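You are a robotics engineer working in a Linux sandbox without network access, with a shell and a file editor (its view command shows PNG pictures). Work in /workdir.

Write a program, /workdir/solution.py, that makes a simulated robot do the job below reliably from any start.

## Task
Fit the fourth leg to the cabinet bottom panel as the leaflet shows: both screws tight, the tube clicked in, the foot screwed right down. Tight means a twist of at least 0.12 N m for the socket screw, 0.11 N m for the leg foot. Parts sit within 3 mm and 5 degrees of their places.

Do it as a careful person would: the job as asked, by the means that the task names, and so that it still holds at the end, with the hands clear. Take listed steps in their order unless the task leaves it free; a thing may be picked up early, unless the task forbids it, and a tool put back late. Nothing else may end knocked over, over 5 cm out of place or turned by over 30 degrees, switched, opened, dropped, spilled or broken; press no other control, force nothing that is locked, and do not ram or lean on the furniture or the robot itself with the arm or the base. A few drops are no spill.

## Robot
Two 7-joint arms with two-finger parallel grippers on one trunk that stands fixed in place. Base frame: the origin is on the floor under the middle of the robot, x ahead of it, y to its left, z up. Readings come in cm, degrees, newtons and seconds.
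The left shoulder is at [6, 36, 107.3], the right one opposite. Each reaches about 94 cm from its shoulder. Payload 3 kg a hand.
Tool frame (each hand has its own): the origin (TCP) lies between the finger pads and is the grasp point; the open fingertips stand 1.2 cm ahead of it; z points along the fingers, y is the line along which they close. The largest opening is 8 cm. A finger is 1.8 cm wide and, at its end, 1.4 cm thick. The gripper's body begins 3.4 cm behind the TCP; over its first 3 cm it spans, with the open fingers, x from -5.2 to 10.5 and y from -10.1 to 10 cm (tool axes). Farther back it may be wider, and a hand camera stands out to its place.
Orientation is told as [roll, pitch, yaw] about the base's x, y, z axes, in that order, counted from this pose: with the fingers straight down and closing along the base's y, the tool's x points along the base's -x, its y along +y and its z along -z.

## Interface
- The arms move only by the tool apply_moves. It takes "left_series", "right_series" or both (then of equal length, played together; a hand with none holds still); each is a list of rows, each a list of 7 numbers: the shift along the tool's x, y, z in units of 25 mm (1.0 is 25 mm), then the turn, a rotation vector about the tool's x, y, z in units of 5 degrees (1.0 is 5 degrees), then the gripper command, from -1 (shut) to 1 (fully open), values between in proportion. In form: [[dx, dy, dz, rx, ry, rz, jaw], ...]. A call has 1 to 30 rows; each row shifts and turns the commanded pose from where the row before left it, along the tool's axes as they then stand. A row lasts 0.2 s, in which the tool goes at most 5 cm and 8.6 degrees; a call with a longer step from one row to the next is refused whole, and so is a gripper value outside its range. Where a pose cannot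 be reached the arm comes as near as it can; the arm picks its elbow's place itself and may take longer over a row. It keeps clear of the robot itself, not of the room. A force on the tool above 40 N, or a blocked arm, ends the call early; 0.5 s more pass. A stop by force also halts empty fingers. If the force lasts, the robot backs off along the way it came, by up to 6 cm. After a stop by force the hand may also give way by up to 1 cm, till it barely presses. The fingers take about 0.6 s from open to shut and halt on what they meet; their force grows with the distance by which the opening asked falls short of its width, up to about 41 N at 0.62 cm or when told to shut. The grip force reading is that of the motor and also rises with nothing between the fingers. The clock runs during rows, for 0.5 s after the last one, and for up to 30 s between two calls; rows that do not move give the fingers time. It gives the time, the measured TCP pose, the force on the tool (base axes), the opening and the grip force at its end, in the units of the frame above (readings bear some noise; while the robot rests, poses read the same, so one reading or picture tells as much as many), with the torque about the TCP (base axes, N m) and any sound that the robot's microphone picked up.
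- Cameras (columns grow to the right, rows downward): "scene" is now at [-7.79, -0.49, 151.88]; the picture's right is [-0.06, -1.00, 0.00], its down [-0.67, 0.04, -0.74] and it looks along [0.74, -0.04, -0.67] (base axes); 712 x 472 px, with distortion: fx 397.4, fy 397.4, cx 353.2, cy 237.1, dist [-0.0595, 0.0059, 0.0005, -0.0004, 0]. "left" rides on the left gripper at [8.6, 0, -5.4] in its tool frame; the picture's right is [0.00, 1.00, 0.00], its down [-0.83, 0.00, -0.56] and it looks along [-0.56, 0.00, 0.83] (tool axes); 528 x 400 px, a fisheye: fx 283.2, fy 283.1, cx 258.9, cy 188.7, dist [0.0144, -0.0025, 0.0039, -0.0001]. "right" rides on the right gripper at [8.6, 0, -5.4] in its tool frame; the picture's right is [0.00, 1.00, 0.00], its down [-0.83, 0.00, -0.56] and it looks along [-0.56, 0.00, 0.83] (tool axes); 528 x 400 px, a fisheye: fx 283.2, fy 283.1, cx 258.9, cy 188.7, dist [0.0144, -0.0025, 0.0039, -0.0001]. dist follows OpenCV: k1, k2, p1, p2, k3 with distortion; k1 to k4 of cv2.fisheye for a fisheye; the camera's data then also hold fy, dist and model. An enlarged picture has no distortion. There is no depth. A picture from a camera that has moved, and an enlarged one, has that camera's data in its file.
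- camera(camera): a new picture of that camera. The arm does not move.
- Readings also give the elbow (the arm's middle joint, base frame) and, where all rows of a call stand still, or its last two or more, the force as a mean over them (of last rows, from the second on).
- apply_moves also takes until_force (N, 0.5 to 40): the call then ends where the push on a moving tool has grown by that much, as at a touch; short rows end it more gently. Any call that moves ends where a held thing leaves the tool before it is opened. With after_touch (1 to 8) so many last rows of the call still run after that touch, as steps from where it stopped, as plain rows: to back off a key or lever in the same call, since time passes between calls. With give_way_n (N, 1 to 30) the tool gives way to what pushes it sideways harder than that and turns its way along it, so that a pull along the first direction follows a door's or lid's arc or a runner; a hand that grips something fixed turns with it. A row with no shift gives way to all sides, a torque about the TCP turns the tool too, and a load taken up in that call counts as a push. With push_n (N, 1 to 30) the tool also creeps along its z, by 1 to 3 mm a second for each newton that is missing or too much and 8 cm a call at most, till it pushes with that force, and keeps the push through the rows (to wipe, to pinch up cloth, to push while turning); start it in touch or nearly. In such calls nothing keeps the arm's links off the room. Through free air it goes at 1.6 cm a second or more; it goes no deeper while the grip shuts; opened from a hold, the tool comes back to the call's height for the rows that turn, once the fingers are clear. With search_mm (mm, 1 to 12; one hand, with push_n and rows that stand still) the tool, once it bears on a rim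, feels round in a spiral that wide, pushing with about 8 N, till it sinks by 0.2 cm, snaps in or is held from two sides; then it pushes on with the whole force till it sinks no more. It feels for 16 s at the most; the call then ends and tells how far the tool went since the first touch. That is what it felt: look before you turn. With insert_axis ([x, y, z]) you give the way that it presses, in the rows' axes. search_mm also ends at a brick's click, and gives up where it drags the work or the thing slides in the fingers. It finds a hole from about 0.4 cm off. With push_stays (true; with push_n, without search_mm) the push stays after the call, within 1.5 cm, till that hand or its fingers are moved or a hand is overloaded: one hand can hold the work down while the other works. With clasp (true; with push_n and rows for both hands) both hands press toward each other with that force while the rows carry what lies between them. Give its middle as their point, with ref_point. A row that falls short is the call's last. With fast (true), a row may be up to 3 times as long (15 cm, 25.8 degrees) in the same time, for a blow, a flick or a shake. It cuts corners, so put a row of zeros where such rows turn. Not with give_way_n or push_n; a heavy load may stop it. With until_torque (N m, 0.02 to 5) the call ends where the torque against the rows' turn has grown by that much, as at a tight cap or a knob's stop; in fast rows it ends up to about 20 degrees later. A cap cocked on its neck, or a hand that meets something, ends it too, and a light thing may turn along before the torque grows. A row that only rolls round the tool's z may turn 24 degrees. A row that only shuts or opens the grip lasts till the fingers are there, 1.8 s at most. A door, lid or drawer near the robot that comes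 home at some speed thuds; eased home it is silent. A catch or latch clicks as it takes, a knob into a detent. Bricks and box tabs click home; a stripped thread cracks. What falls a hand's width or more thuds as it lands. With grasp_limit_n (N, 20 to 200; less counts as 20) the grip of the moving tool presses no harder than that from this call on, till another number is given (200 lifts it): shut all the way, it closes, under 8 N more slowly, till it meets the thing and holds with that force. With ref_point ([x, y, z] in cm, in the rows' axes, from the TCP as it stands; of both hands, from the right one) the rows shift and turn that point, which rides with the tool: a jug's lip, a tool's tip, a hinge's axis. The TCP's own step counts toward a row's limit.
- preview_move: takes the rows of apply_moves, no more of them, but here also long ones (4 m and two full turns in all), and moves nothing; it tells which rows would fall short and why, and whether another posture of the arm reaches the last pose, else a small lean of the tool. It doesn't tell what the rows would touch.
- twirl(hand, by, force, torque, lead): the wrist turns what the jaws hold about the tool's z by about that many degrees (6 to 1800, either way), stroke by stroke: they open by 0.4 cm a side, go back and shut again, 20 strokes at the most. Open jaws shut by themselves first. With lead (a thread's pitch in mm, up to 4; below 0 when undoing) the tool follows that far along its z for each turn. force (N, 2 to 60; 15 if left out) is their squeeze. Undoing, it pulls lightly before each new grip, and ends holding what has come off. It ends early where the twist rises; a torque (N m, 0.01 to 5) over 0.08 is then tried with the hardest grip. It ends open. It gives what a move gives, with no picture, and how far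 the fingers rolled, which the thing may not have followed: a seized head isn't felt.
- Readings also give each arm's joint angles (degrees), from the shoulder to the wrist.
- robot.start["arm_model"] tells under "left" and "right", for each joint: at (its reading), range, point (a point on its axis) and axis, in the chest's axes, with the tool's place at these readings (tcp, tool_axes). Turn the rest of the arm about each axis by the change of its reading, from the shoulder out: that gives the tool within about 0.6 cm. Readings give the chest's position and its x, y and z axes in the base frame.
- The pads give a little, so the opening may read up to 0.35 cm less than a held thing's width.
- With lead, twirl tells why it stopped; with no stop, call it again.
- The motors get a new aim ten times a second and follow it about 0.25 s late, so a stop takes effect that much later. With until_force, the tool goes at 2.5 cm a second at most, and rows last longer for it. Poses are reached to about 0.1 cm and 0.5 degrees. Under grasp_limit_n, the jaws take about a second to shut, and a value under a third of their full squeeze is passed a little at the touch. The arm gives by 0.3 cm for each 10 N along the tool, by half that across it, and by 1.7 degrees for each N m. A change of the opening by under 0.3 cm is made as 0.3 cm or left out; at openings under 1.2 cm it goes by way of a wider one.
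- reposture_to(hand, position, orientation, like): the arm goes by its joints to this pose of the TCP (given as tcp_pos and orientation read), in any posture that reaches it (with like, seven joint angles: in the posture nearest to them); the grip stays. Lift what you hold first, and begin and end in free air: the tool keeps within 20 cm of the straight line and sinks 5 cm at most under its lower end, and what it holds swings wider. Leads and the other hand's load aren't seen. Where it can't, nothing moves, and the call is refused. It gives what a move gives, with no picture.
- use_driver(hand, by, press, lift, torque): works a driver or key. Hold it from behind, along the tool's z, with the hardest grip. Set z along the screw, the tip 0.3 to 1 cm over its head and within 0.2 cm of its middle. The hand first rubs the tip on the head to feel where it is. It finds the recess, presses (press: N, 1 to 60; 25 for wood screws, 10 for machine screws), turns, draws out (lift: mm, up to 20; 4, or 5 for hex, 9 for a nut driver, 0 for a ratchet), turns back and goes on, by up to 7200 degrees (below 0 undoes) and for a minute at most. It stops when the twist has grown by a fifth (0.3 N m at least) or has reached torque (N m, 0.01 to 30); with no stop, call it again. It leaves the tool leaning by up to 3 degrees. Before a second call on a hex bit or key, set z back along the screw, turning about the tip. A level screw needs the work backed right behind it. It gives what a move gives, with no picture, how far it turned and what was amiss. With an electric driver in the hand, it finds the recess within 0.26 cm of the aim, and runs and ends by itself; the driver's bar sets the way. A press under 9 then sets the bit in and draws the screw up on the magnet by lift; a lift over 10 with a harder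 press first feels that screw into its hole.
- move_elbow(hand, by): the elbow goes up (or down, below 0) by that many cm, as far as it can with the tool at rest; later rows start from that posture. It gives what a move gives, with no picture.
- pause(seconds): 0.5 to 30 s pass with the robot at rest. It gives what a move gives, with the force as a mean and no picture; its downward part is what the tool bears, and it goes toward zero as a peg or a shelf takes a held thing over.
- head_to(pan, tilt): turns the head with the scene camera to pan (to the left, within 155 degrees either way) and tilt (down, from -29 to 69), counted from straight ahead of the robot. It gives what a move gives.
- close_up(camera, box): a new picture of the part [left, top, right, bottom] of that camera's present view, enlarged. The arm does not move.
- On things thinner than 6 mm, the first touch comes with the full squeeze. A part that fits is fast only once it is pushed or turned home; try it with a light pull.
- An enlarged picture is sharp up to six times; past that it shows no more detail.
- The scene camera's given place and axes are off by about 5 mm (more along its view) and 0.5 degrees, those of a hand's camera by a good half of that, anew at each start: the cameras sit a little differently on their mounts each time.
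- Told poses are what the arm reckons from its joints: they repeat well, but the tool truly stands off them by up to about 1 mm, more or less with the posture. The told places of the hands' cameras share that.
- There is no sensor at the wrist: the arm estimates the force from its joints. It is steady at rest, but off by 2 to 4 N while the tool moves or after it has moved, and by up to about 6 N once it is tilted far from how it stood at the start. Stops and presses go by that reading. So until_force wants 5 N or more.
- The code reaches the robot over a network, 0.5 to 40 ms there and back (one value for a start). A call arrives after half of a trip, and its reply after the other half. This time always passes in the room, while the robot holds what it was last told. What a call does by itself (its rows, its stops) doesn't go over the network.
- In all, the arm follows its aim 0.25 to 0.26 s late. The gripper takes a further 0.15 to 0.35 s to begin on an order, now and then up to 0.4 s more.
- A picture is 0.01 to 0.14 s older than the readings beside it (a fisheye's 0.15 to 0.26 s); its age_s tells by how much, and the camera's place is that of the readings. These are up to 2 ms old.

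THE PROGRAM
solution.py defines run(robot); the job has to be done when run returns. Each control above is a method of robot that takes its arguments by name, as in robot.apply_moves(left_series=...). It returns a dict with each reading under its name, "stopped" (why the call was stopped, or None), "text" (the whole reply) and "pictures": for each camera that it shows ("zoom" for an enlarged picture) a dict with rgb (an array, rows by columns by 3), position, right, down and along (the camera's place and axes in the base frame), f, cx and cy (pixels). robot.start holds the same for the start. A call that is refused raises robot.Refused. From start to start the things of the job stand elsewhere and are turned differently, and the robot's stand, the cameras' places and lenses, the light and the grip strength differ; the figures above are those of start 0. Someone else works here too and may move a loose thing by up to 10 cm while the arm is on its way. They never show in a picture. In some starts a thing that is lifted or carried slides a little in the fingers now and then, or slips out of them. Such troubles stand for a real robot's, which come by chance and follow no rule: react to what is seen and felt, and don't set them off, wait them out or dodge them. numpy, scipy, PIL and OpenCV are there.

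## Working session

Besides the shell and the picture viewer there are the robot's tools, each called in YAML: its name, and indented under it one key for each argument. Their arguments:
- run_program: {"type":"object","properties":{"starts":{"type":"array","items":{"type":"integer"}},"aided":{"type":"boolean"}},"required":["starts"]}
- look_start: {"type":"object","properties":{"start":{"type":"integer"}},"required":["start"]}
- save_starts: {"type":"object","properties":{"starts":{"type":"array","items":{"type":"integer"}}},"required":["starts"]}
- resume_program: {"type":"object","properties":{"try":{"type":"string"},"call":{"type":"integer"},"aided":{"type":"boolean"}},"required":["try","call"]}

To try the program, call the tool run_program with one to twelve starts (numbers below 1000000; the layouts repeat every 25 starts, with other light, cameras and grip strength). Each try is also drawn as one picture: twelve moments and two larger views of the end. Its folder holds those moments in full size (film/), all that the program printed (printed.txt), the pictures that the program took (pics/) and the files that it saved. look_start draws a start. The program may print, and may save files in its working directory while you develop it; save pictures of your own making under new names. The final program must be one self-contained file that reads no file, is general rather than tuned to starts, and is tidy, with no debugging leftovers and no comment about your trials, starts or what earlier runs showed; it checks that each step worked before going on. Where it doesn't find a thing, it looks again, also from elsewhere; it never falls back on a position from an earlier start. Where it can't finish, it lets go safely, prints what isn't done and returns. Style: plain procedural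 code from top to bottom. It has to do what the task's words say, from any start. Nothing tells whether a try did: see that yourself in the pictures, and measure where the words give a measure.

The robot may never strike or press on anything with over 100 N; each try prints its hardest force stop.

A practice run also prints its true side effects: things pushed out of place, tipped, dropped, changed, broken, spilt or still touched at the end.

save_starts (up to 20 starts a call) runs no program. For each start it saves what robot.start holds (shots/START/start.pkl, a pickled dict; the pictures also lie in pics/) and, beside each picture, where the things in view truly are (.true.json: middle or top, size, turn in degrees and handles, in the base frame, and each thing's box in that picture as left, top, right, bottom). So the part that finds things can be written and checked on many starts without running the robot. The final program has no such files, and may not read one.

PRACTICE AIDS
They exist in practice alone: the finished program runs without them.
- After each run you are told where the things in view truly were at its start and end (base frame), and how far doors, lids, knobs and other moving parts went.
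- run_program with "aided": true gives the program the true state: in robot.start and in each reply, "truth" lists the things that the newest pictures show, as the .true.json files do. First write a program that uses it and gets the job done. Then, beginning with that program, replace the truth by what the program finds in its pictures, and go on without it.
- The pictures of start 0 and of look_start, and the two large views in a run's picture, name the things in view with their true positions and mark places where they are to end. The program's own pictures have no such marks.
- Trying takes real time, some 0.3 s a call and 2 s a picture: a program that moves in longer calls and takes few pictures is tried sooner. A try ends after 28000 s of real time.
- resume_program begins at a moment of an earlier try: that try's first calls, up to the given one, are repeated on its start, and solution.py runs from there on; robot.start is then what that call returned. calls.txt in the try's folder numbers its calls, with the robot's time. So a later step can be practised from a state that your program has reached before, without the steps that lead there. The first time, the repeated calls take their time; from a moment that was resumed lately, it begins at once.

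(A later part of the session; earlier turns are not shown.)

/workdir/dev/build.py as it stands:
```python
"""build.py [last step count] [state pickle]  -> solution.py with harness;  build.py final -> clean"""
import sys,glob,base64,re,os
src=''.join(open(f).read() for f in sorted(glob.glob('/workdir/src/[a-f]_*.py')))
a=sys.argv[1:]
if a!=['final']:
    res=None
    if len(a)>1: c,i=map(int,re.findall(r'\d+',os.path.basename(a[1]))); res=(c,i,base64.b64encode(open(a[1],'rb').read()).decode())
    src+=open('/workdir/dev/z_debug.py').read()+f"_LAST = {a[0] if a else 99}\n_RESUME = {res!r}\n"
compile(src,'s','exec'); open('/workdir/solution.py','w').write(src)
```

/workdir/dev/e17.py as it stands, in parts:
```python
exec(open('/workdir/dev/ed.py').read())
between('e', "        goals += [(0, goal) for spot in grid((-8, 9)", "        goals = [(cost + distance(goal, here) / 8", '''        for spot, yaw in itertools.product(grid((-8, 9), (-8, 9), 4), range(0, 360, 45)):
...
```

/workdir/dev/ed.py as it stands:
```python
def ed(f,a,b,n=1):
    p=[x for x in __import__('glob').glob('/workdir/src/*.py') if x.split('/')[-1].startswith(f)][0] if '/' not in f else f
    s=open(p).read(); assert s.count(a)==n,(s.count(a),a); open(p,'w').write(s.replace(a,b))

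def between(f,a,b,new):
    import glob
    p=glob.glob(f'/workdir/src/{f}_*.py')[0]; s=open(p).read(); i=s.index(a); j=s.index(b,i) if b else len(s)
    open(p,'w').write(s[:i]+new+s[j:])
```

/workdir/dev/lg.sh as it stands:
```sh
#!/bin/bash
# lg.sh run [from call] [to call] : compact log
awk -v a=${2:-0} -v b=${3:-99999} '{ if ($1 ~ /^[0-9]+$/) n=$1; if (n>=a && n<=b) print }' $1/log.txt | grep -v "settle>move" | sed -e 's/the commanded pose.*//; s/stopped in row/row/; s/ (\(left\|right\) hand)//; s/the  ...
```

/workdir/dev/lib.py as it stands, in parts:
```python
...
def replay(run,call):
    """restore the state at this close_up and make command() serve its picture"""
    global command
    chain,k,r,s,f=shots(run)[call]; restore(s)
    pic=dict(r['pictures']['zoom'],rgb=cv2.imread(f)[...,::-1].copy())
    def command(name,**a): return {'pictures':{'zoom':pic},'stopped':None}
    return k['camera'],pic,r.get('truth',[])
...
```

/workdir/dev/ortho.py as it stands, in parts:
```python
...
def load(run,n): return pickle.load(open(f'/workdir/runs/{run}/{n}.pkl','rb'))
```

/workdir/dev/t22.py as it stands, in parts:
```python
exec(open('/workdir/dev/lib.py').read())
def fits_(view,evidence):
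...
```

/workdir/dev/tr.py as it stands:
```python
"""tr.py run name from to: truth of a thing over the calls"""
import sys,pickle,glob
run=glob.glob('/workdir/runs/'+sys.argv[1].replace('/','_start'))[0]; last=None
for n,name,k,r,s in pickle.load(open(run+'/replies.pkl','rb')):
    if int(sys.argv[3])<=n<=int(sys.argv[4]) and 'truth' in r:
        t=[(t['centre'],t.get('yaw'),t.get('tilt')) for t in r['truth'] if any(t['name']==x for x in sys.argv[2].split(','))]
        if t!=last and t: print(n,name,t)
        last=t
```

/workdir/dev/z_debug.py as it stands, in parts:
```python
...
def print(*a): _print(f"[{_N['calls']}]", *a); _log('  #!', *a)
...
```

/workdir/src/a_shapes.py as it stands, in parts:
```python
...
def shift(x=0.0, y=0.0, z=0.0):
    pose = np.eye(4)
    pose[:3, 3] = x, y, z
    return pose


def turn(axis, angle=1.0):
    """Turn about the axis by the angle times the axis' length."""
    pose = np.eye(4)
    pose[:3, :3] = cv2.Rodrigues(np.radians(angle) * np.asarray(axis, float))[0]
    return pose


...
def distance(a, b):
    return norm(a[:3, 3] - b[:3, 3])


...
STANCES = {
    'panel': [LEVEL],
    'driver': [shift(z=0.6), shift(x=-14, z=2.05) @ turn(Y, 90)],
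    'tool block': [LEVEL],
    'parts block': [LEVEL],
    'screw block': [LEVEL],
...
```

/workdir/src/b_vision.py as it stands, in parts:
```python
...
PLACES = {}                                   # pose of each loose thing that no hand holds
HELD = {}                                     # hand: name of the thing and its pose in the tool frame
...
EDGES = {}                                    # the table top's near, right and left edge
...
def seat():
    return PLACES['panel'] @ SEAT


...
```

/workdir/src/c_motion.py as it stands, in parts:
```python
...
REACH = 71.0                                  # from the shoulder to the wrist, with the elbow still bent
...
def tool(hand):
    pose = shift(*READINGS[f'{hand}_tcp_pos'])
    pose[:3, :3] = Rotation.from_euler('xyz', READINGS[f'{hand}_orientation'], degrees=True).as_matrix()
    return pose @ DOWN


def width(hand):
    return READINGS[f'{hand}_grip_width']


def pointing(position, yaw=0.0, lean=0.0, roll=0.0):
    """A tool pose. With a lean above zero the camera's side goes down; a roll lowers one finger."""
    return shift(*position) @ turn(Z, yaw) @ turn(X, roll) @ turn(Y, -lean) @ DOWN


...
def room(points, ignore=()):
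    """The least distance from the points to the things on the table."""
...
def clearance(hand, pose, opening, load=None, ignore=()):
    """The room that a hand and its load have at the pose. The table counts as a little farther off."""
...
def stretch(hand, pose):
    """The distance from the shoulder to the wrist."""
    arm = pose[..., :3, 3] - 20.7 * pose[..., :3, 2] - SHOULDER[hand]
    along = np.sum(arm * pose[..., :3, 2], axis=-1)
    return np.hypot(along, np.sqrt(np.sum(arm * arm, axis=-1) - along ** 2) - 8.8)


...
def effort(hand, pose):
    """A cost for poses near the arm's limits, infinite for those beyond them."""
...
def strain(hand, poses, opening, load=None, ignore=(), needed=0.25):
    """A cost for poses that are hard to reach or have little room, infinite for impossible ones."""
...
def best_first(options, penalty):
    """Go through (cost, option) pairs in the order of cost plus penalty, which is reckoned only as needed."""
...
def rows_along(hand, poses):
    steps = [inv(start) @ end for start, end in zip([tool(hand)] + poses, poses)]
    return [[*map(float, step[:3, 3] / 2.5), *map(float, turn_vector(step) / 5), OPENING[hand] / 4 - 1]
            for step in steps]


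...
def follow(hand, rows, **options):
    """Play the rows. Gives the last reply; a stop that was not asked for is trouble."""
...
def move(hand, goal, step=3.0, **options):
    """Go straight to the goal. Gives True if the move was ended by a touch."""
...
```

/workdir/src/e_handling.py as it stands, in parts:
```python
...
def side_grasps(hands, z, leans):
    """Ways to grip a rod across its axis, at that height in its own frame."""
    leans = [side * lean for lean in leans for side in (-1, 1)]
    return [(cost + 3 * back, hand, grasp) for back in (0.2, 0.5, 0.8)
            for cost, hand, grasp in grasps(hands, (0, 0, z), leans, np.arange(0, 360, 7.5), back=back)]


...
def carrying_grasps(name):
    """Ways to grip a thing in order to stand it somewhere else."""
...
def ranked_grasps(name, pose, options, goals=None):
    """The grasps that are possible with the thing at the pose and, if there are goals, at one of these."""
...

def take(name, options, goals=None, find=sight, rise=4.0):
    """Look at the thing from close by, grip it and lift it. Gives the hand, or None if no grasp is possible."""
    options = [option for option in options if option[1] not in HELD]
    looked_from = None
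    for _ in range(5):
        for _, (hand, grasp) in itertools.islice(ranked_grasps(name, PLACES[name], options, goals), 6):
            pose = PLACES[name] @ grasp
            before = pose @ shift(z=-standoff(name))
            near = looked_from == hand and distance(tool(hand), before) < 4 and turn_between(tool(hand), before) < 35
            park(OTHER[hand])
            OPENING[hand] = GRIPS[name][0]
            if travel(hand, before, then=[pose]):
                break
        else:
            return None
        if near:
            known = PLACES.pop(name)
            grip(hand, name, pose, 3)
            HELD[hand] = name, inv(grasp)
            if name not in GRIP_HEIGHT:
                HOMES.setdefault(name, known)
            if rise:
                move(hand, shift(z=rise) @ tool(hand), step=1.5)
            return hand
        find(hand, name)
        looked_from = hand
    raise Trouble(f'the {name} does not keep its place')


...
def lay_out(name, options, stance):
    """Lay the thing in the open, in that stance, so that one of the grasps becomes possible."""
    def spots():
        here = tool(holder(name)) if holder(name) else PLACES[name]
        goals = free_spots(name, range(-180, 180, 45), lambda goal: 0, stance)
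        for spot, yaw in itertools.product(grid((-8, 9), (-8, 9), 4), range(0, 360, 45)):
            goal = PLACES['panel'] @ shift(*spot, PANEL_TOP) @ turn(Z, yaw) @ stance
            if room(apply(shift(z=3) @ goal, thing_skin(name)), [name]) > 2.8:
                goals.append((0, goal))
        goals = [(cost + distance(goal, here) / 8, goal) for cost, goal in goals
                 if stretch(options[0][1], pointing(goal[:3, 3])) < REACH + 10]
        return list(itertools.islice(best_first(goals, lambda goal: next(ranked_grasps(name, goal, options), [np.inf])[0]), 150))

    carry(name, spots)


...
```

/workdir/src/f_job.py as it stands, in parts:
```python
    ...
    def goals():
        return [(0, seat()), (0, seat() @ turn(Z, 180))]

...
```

```bash
cd /workdir; cat > dev/t30.py <<'E'
exec(open('/workdir/dev/lib.py').read())
replay('042/142',353)
print({k:(v[:3,3].round(1)) for k,v in PLACES.items()}, PLACES['tube'][:3,2], seat()[:3,3])
import time; t=time.time()
g=list(itertools.islice(ranked_grasps('tube',PLACES['tube'],carrying_grasps('tube')),5)); print(len(g),time.time()-t)
for c,(h,gr) in g: print(c,h,(PLACES['tube']@gr)[:3,3],(PLACES['tube']@gr)[:3,2])
for c,h,gr in carrying_grasps('tube'):
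    p=PLACES['tube']@gr
    if h=='left' and p[2,2]<-0.45 and abs(p[2,1])<0.07 and c<0.7:
        print(round(c,1),p[:3,3],p[:3,2],'st %.1f'%stretch(h,p),effort(h,p),[round(clearance(h,p@shift(z=-b),5.2,None,['tube']),2) for b in (0,3,10)])
E
python3 dev/t30.py
```

```text
{'panel': array([81.9, 17.8, 74. ]), 'tool block': array([ 89.7, -18.9,  74. ]), 'parts block': array([ 65.3, -25.3,  74. ]), 'screwdriver': array([61.2, 28. , 75.5]), 'foot': array([ 63.5, -36.7,  74.8]), 'screw block': array([ 80.1, -13.3,  74. ]), 'driver': array([ 89.5, -19. ,  74.6]), 'tube': array([77.9, 13.9, 77.6])} [0.36 0.93 0.  ] [71.76  6.77 75.9 ]
5 2.0016396045684814
4.038715362113349 left [78.73 16.01 78.4 ] [ 0. -0. -1.]
4.206652827708661 left [77.89 13.87 78.4 ] [ 0. -0. -1.]
5.5426698667404874 left [78.73 16.01 78.1 ] [ 0. -0. -1.]
5.653380030752882 left [77.05 11.73 78.4 ] [ 0. -0. -1.]
5.717257810879093 left [77.89 13.87 78.1 ] [ 0. -0. -1.]
0.6 [77.89 13.87 77.8 ] [ 0.  0. -1.] st 67.0 1.0489251500536283 [np.float64(0.65), np.float64(1.77), 3.0]
0.6 [77.89 13.87 77.8 ] [ 0. -0. -1.] st 67.0 0.0 [np.float64(0.65), np.float64(1.77), 3.0]
0.6 [77.05 11.73 77.8 ] [ 0.  0. -1.] st 66.9 1.1656290970617968 [np.float64(0.65), np.float64(1.07), 3.0]
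0.6 [77.05 11.73 77.8 ] [ 0. -0. -1.] st 66.9 0.0 [np.float64(0.65), np.float64(1.07), 3.0]
0.6 [78.73 16.01 77.8 ] [ 0.  0. -1.] st 67.2 0.9327505921460462 [np.float64(0.65), np.float64(2.99), 3.0]
0.6 [78.73 16.01 77.8 ] [ 0. -0. -1.] st 67.2 0.0 [np.float64(0.65), np.float64(2.99), 3.0]
```

```bash
cd /workdir; cat > dev/t30.py <<'E'
exec(open('/workdir/dev/lib.py').read())
replay('042/142',353)
import time
for flip in (0,1):
    if flip: PLACES['tube']=PLACES['tube']@turn(Y,180)
    options = [option for option in side_grasps(['right'], -2.3, (110, 100, 120, 90, 80, 70)) if option[2][2, 0] < 0 or option[2][2, 2] > 0.1]
    def carry(name,spots):
        t=time.time(); goals=spots(); print(len(goals),time.time()-t)
        for c,g in goals[:150:15]: print(round(c,1),g[:3,3],g[:3,2],'left st %.1f'%stretch('left',pointing(g[:3,3])))
        t=time.time(); g=list(itertools.islice(ranked_grasps('tube',PLACES['tube'],carrying_grasps('tube'),goals),2)); print(len(g),time.time()-t)
    lay_out('tube',options,STANCES['tube'][0])
    break
E
python3 dev/t30.py
```

```text
150 246.10848188400269
5.3 [67.33 -4.72 75.7 ] [1. 0. 0.] left st 65.7
7.1 [69.33 -6.72 75.7 ] [0.71 0.71 0.  ] left st 68.5
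8.2 [69.33 -6.72 75.7 ] [0. 1. 0.] left st 68.5
8.5 [61.33 -0.72 75.7 ] [ 0.71 -0.71  0.  ] left st 58.6
8.7 [ 79.33 -24.72  75.7 ] [0. 1. 0.] left st 87.1
8.9 [ 77.33 -26.72  75.7 ] [1. 0. 0.] left st 86.9
9.1 [ 83.33 -30.72  75.7 ] [1. 0. 0.] left st 94.0
9.2 [ 77.33 -24.72  75.7 ] [0. 1. 0.] left st 85.6
9.3 [71.33 -8.72 75.7 ] [ 0.71 -0.71  0.  ] left st 71.2
9.4 [ 77.33 -28.72  75.7 ] [ 0.71 -0.71  0.  ] left st 88.2
2 4.949616193771362
```

```bash
cd /workdir; cat > /tmp/e3.py <<'E'
exec(open('/workdir/dev/ed.py').read())
ed('e', '''        goals = [(cost + distance(goal, here) / 8, goal) for cost, goal in goals
                 if stretch(options[0][1], pointing(goal[:3, 3])) < REACH + 10]
        return list(itertools.islice(best_first(goals, lambda goal: next(ranked_grasps(name, goal, options), [np.inf])[0]), 150))
''', '''        goals = [(cost + distance(goal, here) / 8, goal) for cost, goal in goals
                 if stretch(options[0][1], pointing(goal[:3, 3])) < REACH + 10]
        rated = ((cost + next(ranked_grasps(name, goal, options), [np.inf])[0], goal)
                 for cost, goal in sorted(goals, key=lambda option: option[0]))
        return list(itertools.islice((option for option in rated if option[0] < np.inf), 80))
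''')
E
python3 /tmp/e3.py; sed -i 's/^    break//' dev/t30.py; python3 dev/t30.py
```

```text
80 29.27919840812683
20.6 [77.45 14.34 77.6 ] [0.12 0.99 0.  ] left st 66.5
9.6 [67.33 -8.72 75.7 ] [1. 0. 0.] left st 68.0
15.6 [63.33 -2.72 75.7 ] [ 0.71 -0.71  0.  ] left st 61.4
7.0 [63.33 -2.72 75.7 ] [1. 0. 0.] left st 61.4
8.8 [61.33 -4.72 75.7 ] [ 0.71 -0.71  0.  ] left st 60.9
13.3 [71.33 -6.72 75.7 ] [-0.71 -0.71  0.  ] left st 70.1
2 5.320446014404297
80 28.760257244110107
20.6 [77.45 14.34 77.6 ] [0.12 0.99 0.  ] left st 66.5
9.6 [67.33 -8.72 75.7 ] [1. 0. 0.] left st 68.0
15.6 [63.33 -2.72 75.7 ] [ 0.71 -0.71  0.  ] left st 61.4
7.0 [63.33 -2.72 75.7 ] [1. 0. 0.] left st 61.4
8.8 [61.33 -4.72 75.7 ] [ 0.71 -0.71  0.  ] left st 60.9
13.3 [71.33 -6.72 75.7 ] [-0.71 -0.71  0.  ] left st 70.1
0 3.5723133087158203
```

```bash
cd /workdir; grep -n "turn(Y, 180)" src/[b-f]*.py | cut -c1-170; W=150 dev/lg.sh runs/042_start145 395 470 | grep -v "close_up\|# seen\|# outl" | cut -c1-130 | head -50; python3 dev/tr.py 042/145 "leg foot" 400 470 | uniq -f2 | head -20
```

```text
src/c_motion.py:11:DOWN = turn(Y, 180)                           # the tool with its fingers straight down
src/d_looking.py:85:                PLACES[name] = pose @ turn(Y, 180) if name == 'tube' and pose[:3, 2] @ known[:3, 2] < 0 else pose
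src/d_looking.py:352:    ends = [end for end in (PLACES['tube'], PLACES['tube'] @ turn(Y, 180)) if end[2, 2] > -0.5]
src/d_looking.py:377:    pose = max((PLACES['tube'], PLACES['tube'] @ turn(Y, 180)), key=lambda pose: pose[:3, 2] @ (eye - pose[:3, 3]))
src/d_looking.py:381:    PLACES['tube'] = pose if countersunk else pose @ turn(Y, 180)
src/f_job.py:298:    set_down('left', free_spots('tube', range(0, 360, 45), extra_cost, STANCES['tube'][1] @ turn(Y, 180)))
src/f_job.py:333:        HELD['left'] = 'tube', HELD['left'][1] @ turn(Y, 180)
 # load [0.12 0.04 1.98] [ 0.08 -0. -1. ] tube err [0.09 0.01 0.17] tilt 4.6/5 yaw -76.2
398 t519 lower_into>go_over>travel L [74.37 16.72 86.17] [ 0 5 -64] F[1 2 0] w3.21 j[ 43 -42 65 -27]
400 t525 click_tube>lower_into>move L [74.39 16.57 82.36] [ 0 5 -64] F[-2 2 7] w3.21 j[ 42 -45 62 -26]
401 t528 click_tube>press_home L [74.39 16.55 82.26] [ 0 5 -64] F[0 2 4] w3.21 j[ 42 -44 62 -26] |stopped: row 14: TOUCH; 
402 t529 click_tube>release>set_opening L [74.37 16.55 82.13] [ 0 5 -64] F[0 1 1] w5.22 j[ 42 -44 62 -25]
403 t530 click_tube>release>move L [74.63 16.19 88.09] [ 0 5 -64] F[-1 1 0] w5.22 j[ 44 -41 66 -27]
#STEP stand the foot on its thread call 403
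405 t534 park>go>travel L [ 40.14 55.19 104.05] [ 0 0 -64] F[ 0 0 -1] w5.22 j[ 37 22 60 -111]
407 t537 inspect>go_to_any>travel R [ 57.24 -22.38 87.84] [ 0 0 -45] F[-1 1 1] w5.21 j[-3 1 34 59]
411 t541 park>go>travel R [ 39.95 -55.03 104.03] [ 0 0 -45] F[-2 2 2] w5.21 j[-24 -13 57 26]
413 t546 fetch>take>travel L [ 48.98 -24.45 81.83] [ 0 60 -160] F[ 3 -2 1] w7.43 j[116 6 46 -84]
417 t549 fetch>take>travel L [ 48.83 -24.78 81.67] [ 1 60 -158] F[ 2 -2 0] w7.43 j[116 7 49 -83]
419 t552 take>grip>move L [ 56.87 -21.58 76.73] [ 0 60 -158] F[ 2 -2 1] w7.43 j[120 3 44 -81]
420 t554 take>grip>set_opening L [ 56.88 -21.58 76.71] [ 0 60 -158] F[ 2 -2 2] w5.07 j[120 3 44 -81]
421 t555 fetch>take>move L [ 56.8 -21.52 80.69] [ -1 60 -158] F[ 3 -3 0] w5.07 j[119 3 44 -84]
423 t558 sight_seat>go_to_any>travel L [ 58.03 -17.77 90.81] [ 0 54 -159] F[ 1 -2 2] w0.0 j[117 3 38 -95] |stopped: INJECTED: the 
 #! Trouble: the foot slipped out of the left hand
424 t560 recover>move L [ 58.03 -17.75 95.76] [ 0 54 -159] F[ 2 -1 0] w0.0 j[115 2 41 -97]
426 t564 park>go>travel L [ 39.87 54.97 103.85] [ 0 0 -110] F[0 1 0] w0.0 j[ 19 10 56 -147]
 # after foot err [-1.01 0.01 0.6 ] tilt 90.0/60 yaw -49.1 [([58.4, -21.0, 75.9], 60)]
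429 t568 inspect>go_to_any>travel R [ 57.33 -21.14 88.49] [ 0 0 -45] F[-1 1 0] w5.21 j[-1 1 35 61]
433 t573 park>go>travel R [ 40.07 -54.81 103.99] [ 0 0 -45] F[-2 0 1] w5.21 j[-24 -13 57 27]
435 t578 fetch>take>travel L [ 48.76 -24.69 81.98] [ 0 60 -160] F[ 0 -1 0] w7.41 j[118 3 46 -82]
439 t581 fetch>take>travel L [ 48.81 -24.64 81.71] [ 0 60 -159] F[ 1 -1 -1] w7.41 j[118 3 47 -81]
441 t584 take>grip>move L [ 57.04 -21.52 76.85] [ -1 60 -160] F[ 2 -2 0] w7.41 j[120 3 43 -82]
442 t586 take>grip>set_opening L [ 57.04 -21.52 76.85] [ -1 60 -160] F[ 2 -2 0] w5.07 j[120 3 43 -82]
443 t587 fetch>take>move L [ 57.03 -21.46 80.89] [ 0 60 -160] F[ 2 -2 1] w2.43 j[119 3 42 -84] |stopped: row 3: the held thing lef
 #! Trouble: the foot slipped out of the left hand
444 t589 recover>move L [ 57.04 -21.5 85.88] [ 0 60 -160] F[ 3 -2 -1] w0.0 j[117 2 43 -87] |heard: thud, thud
446 t593 park>go>travel L [ 39.91 55. 104.02] [ 0 0 -110] F[0 2 0] w0.0 j[ 20 11 57 -148]
 # after foot unknown [([57.8, -18.3, 2.0], 180)]
 # after foot unknown [([57.8, -18.3, 2.0], 180)]
450 t598 ensure_known>go_to_any>travel R [ 72.01 -8.04 102.14] [0 0 0] F[-1 0 0] w5.21 j[ 0 0 69 23]
454 t601 ensure_known>go_to_any>travel R [ 71.95 -31.97 102.11] [0 0 0] F[0 1 0] w5.21 j[-4 2 62 2]
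458 t605 park>go>travel R [ 39.79 -54.86 104.25] [0 0 0] F[0 0 0] w5.21 j[-21 -12 57 -20]
460 t608 ensure_known>go_to_any>travel L [ 72.12 14.13 101.9 ] [0 0 0] F[-1 1 0] w0.0 j[ 44 -26 70 33]
464 t612 ensure_known>go_to_any>travel L [ 71.82 42.08 101.89] [0 0 0] F[0 2 0] w0.0 j[ 43 -21 65 8]
 #! Trouble: the foot is not to be found
468 t616 park>go>travel L [ 40.07 55.01 103.9 ] [0 0 0] F[-1 1 -1] w0.0 j[ 30 17 58 -43]
 # after foot err [-1.21 93.59 73.88] tilt 60.0/180 yaw 59.8 [([57.8, -18.3, 2.0], 180)]
400 apply_moves [([58.3, -21.0, 75.8], 85.0, 60)]
421 apply_moves [([58.3, -20.9, 79.8], 85.0, 60)]
422 preview_move [([58.3, -20.9, 79.9], 85.0, 60)]
423 apply_moves [([58.4, -21.0, 75.9], 85.0, 60)]
442 apply_moves [([58.4, -21.0, 75.8], 85.0, 60)]
443 apply_moves [([46.8, -23.4, 41.2], 66.0, 10)]
444 apply_moves [([57.8, -18.3, 2.0], 147.0, 180)]
```

```bash
cd /workdir; cat > /tmp/e4.py <<'E'
exec(open('/workdir/dev/ed.py').read())
ed('d', "PLACES[name] = pose @ turn(Y, 180) if name", "PLACES[name] = pose @ turn(X, 180) if name")
ed('d', "(PLACES['tube'], PLACES['tube'] @ turn(Y, 180))", "(PLACES['tube'], PLACES['tube'] @ turn(X, 180))", 2)
ed('d', "pose if countersunk else pose @ turn(Y, 180)", "pose if countersunk else pose @ turn(X, 180)")
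ed('e', '''            if rise:
                move(hand, shift(z=rise) @ tool(hand), step=1.5)
''', '''            if rise:
                lift_off(hand, rise)
''')
ed('e', '''def take(name, options, goals=None''', '''def lift_off(hand, rise):
    """Lift the load. What can roll is at once taken away from the table's edge, as far as there is room."""
    name, in_hand = HELD[hand]
    start = tool(hand)
    wanted = np.clip(EDGES['near'] + 11 - (start @ in_hand)[0, 3], 0, 8) * (name in ('foot', 'tube'))
    ways = [(wanted * share, side * wanted * share) for share in (1, 0.5) for side in (0, 0.6, -0.6)] * bool(wanted)
    for way in ways:
        poses = [shift(*np.multiply(way, share), 0.4 + (rise - 0.4) * share ** 2) @ start for share in np.linspace(0, 1, 6)]
        if strain(hand, poses[1:], width(hand), HELD[hand], needed=0.6) < np.inf:
            follow(hand, rows_along(hand, poses))
            return
    move(hand, shift(z=rise) @ start, step=1.5)


def take(name, options, goals=None''')
E
python3 /tmp/e4.py; python3 dev/t30.py | grep -v "left st"; python3 dev/build.py 8 runs/042_start146/state_198_7.pkl
```

```text
80 27.427770614624023
2 4.750178098678589
80 26.823429346084595
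0 3.273414134979248
```

resume_program:
  try: "042_start146"
  call: 198
  aided: true

```text
start 146: the program ran to its end; ended at 310 s after 26 calls; force stops 0; side effects: none; picture: runs/043_start146/film.png
truly, at the start (base frame, cm): cabinet bottom panel middle [84.1, 30.2, 80.1], turned -89.0 degrees; leg socket middle [67.9, -5.7, 77.8], turned -87.0 degrees; socket screw middle [79.4, 1.4, 77.2], turned 70.0 degrees; leg tube middle [80.1, -15.7, 75.7], turned -63.0 degrees; leg foot middle [62.0, -18.1, 75.9], turned -64.0 degrees; leg parts block middle [68.2, -11.7, 75.5], turned -87.0 degrees; cross screwdriver middle [62.9, 41.1, 75.5], turned -100.0 degrees; electric cross screwdriver middle [89.4, -9.0, 89.9], turned -90.0 degrees; way bar (green end pushed in: it drives in; red: o middle [88.9, -9.0, 84.8], slid to 0.5 (shut -0.5, open 0.5); screw block middle [80.2, 3.7, 75.5], turned -110.0 degrees; electric cross screwdriver shaft middle [89.5, -9.0, 79.5], turned to 0.0 degrees (shut 0.0, open 360.0); tool block middle [89.5, -9.0, 77.5], turned -90.0 degrees
truly, at the end (base frame, cm): cabinet bottom panel middle [84.1, 30.2, 80.1], turned -89.0 degrees; leg socket middle [75.2, 18.2, 76.7], turned -89.0 degrees; socket screw middle [75.2, 21.4, 75.7], turned 144.0 degrees; leg tube middle [80.1, -15.7, 75.7], turned -63.0 degrees; leg foot middle [62.0, -18.1, 75.9], turned -64.0 degrees; cross screwdriver middle [62.9, 41.1, 75.5], turned -100.0 degrees
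truly, parts that move: way bar (green end pushed in: it drives in; red: o slides from -5 (shut) to 5 (open) mm: 5 at the start, 5 to 5 on the way, 5 at the end; electric cross screwdriver shaft turns from 0 (shut) to 360 (open) degrees: 0 at the start, -4341 to 0 on the way, -4341 at the end
[224] The leg is fitted.
```

```bash
cd /workdir; W=160 dev/lg.sh runs/043_start146 | grep " R " | cut -c1-140; sed -i 's/turn(Y,180)/turn(X,180)/' dev/t30.py; python3 dev/t30.py | grep -v "left st" | tail -1; python3 dev/build.py 99
```

```text
206 t281 return_driver>hand_over>reposture reposture_to R [ 61.96 -13.93 108.05] [ 0 -52 25] F[-1 0 0] w7.98 j[ -2 -45 -14 37]
208 t283 return_driver>hand_over>travel R [70.04 5.33 95.91] [ 0 -50 50] F[-1 -1 -1] w7.98 j[ 40 -67 -1 27]
210 t286 hand_over>grip>move R [73.4 9.65 91.39] [ 0 -50 50] F[-2 0 0] w7.98 j[ 38 -65 2 22]
211 t288 hand_over>grip>set_opening R [73.42 9.65 91.39] [ 0 -50 50] F[-2 0 0] w4.19 j[ 39 -65 2 22]
217 t296 return_driver>go>travel R [88.83 -8.64 98.35] [ 0 -62 1] F[-1 -1 -2] w4.19 j[ -8 -84 9 96]
219 t299 return_driver>move R [88.85 -8.66 94.19] [ 0 -62 2] F[ 0 -2 -4] w4.19 j[-10 -87 8 102]
220 t302 return_driver>move R [88.87 -8.66 89.2 ] [ 0 -62 1] F[-1 -2 3] w4.19 j[-13 -92 8 110]
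221 t304 return_driver>release>set_opening R [88.88 -8.67 89.2 ] [ 0 -62 1] F[ 0 -2 -1] w7.98 j[-13 -92 8 110]
222 t306 return_driver>release>move R [83.67 -8.73 91.77] [ 0 -62 1] F[ 0 -1 0] w7.98 j[ 15 -120 22 119]
224 t310 return_driver>park>travel R [ 40.01 -55.1 104.02] [0 0 2] F[-1 0 1] w7.98 j[ 15 8 56 -38]
2 6.972690105438232
```

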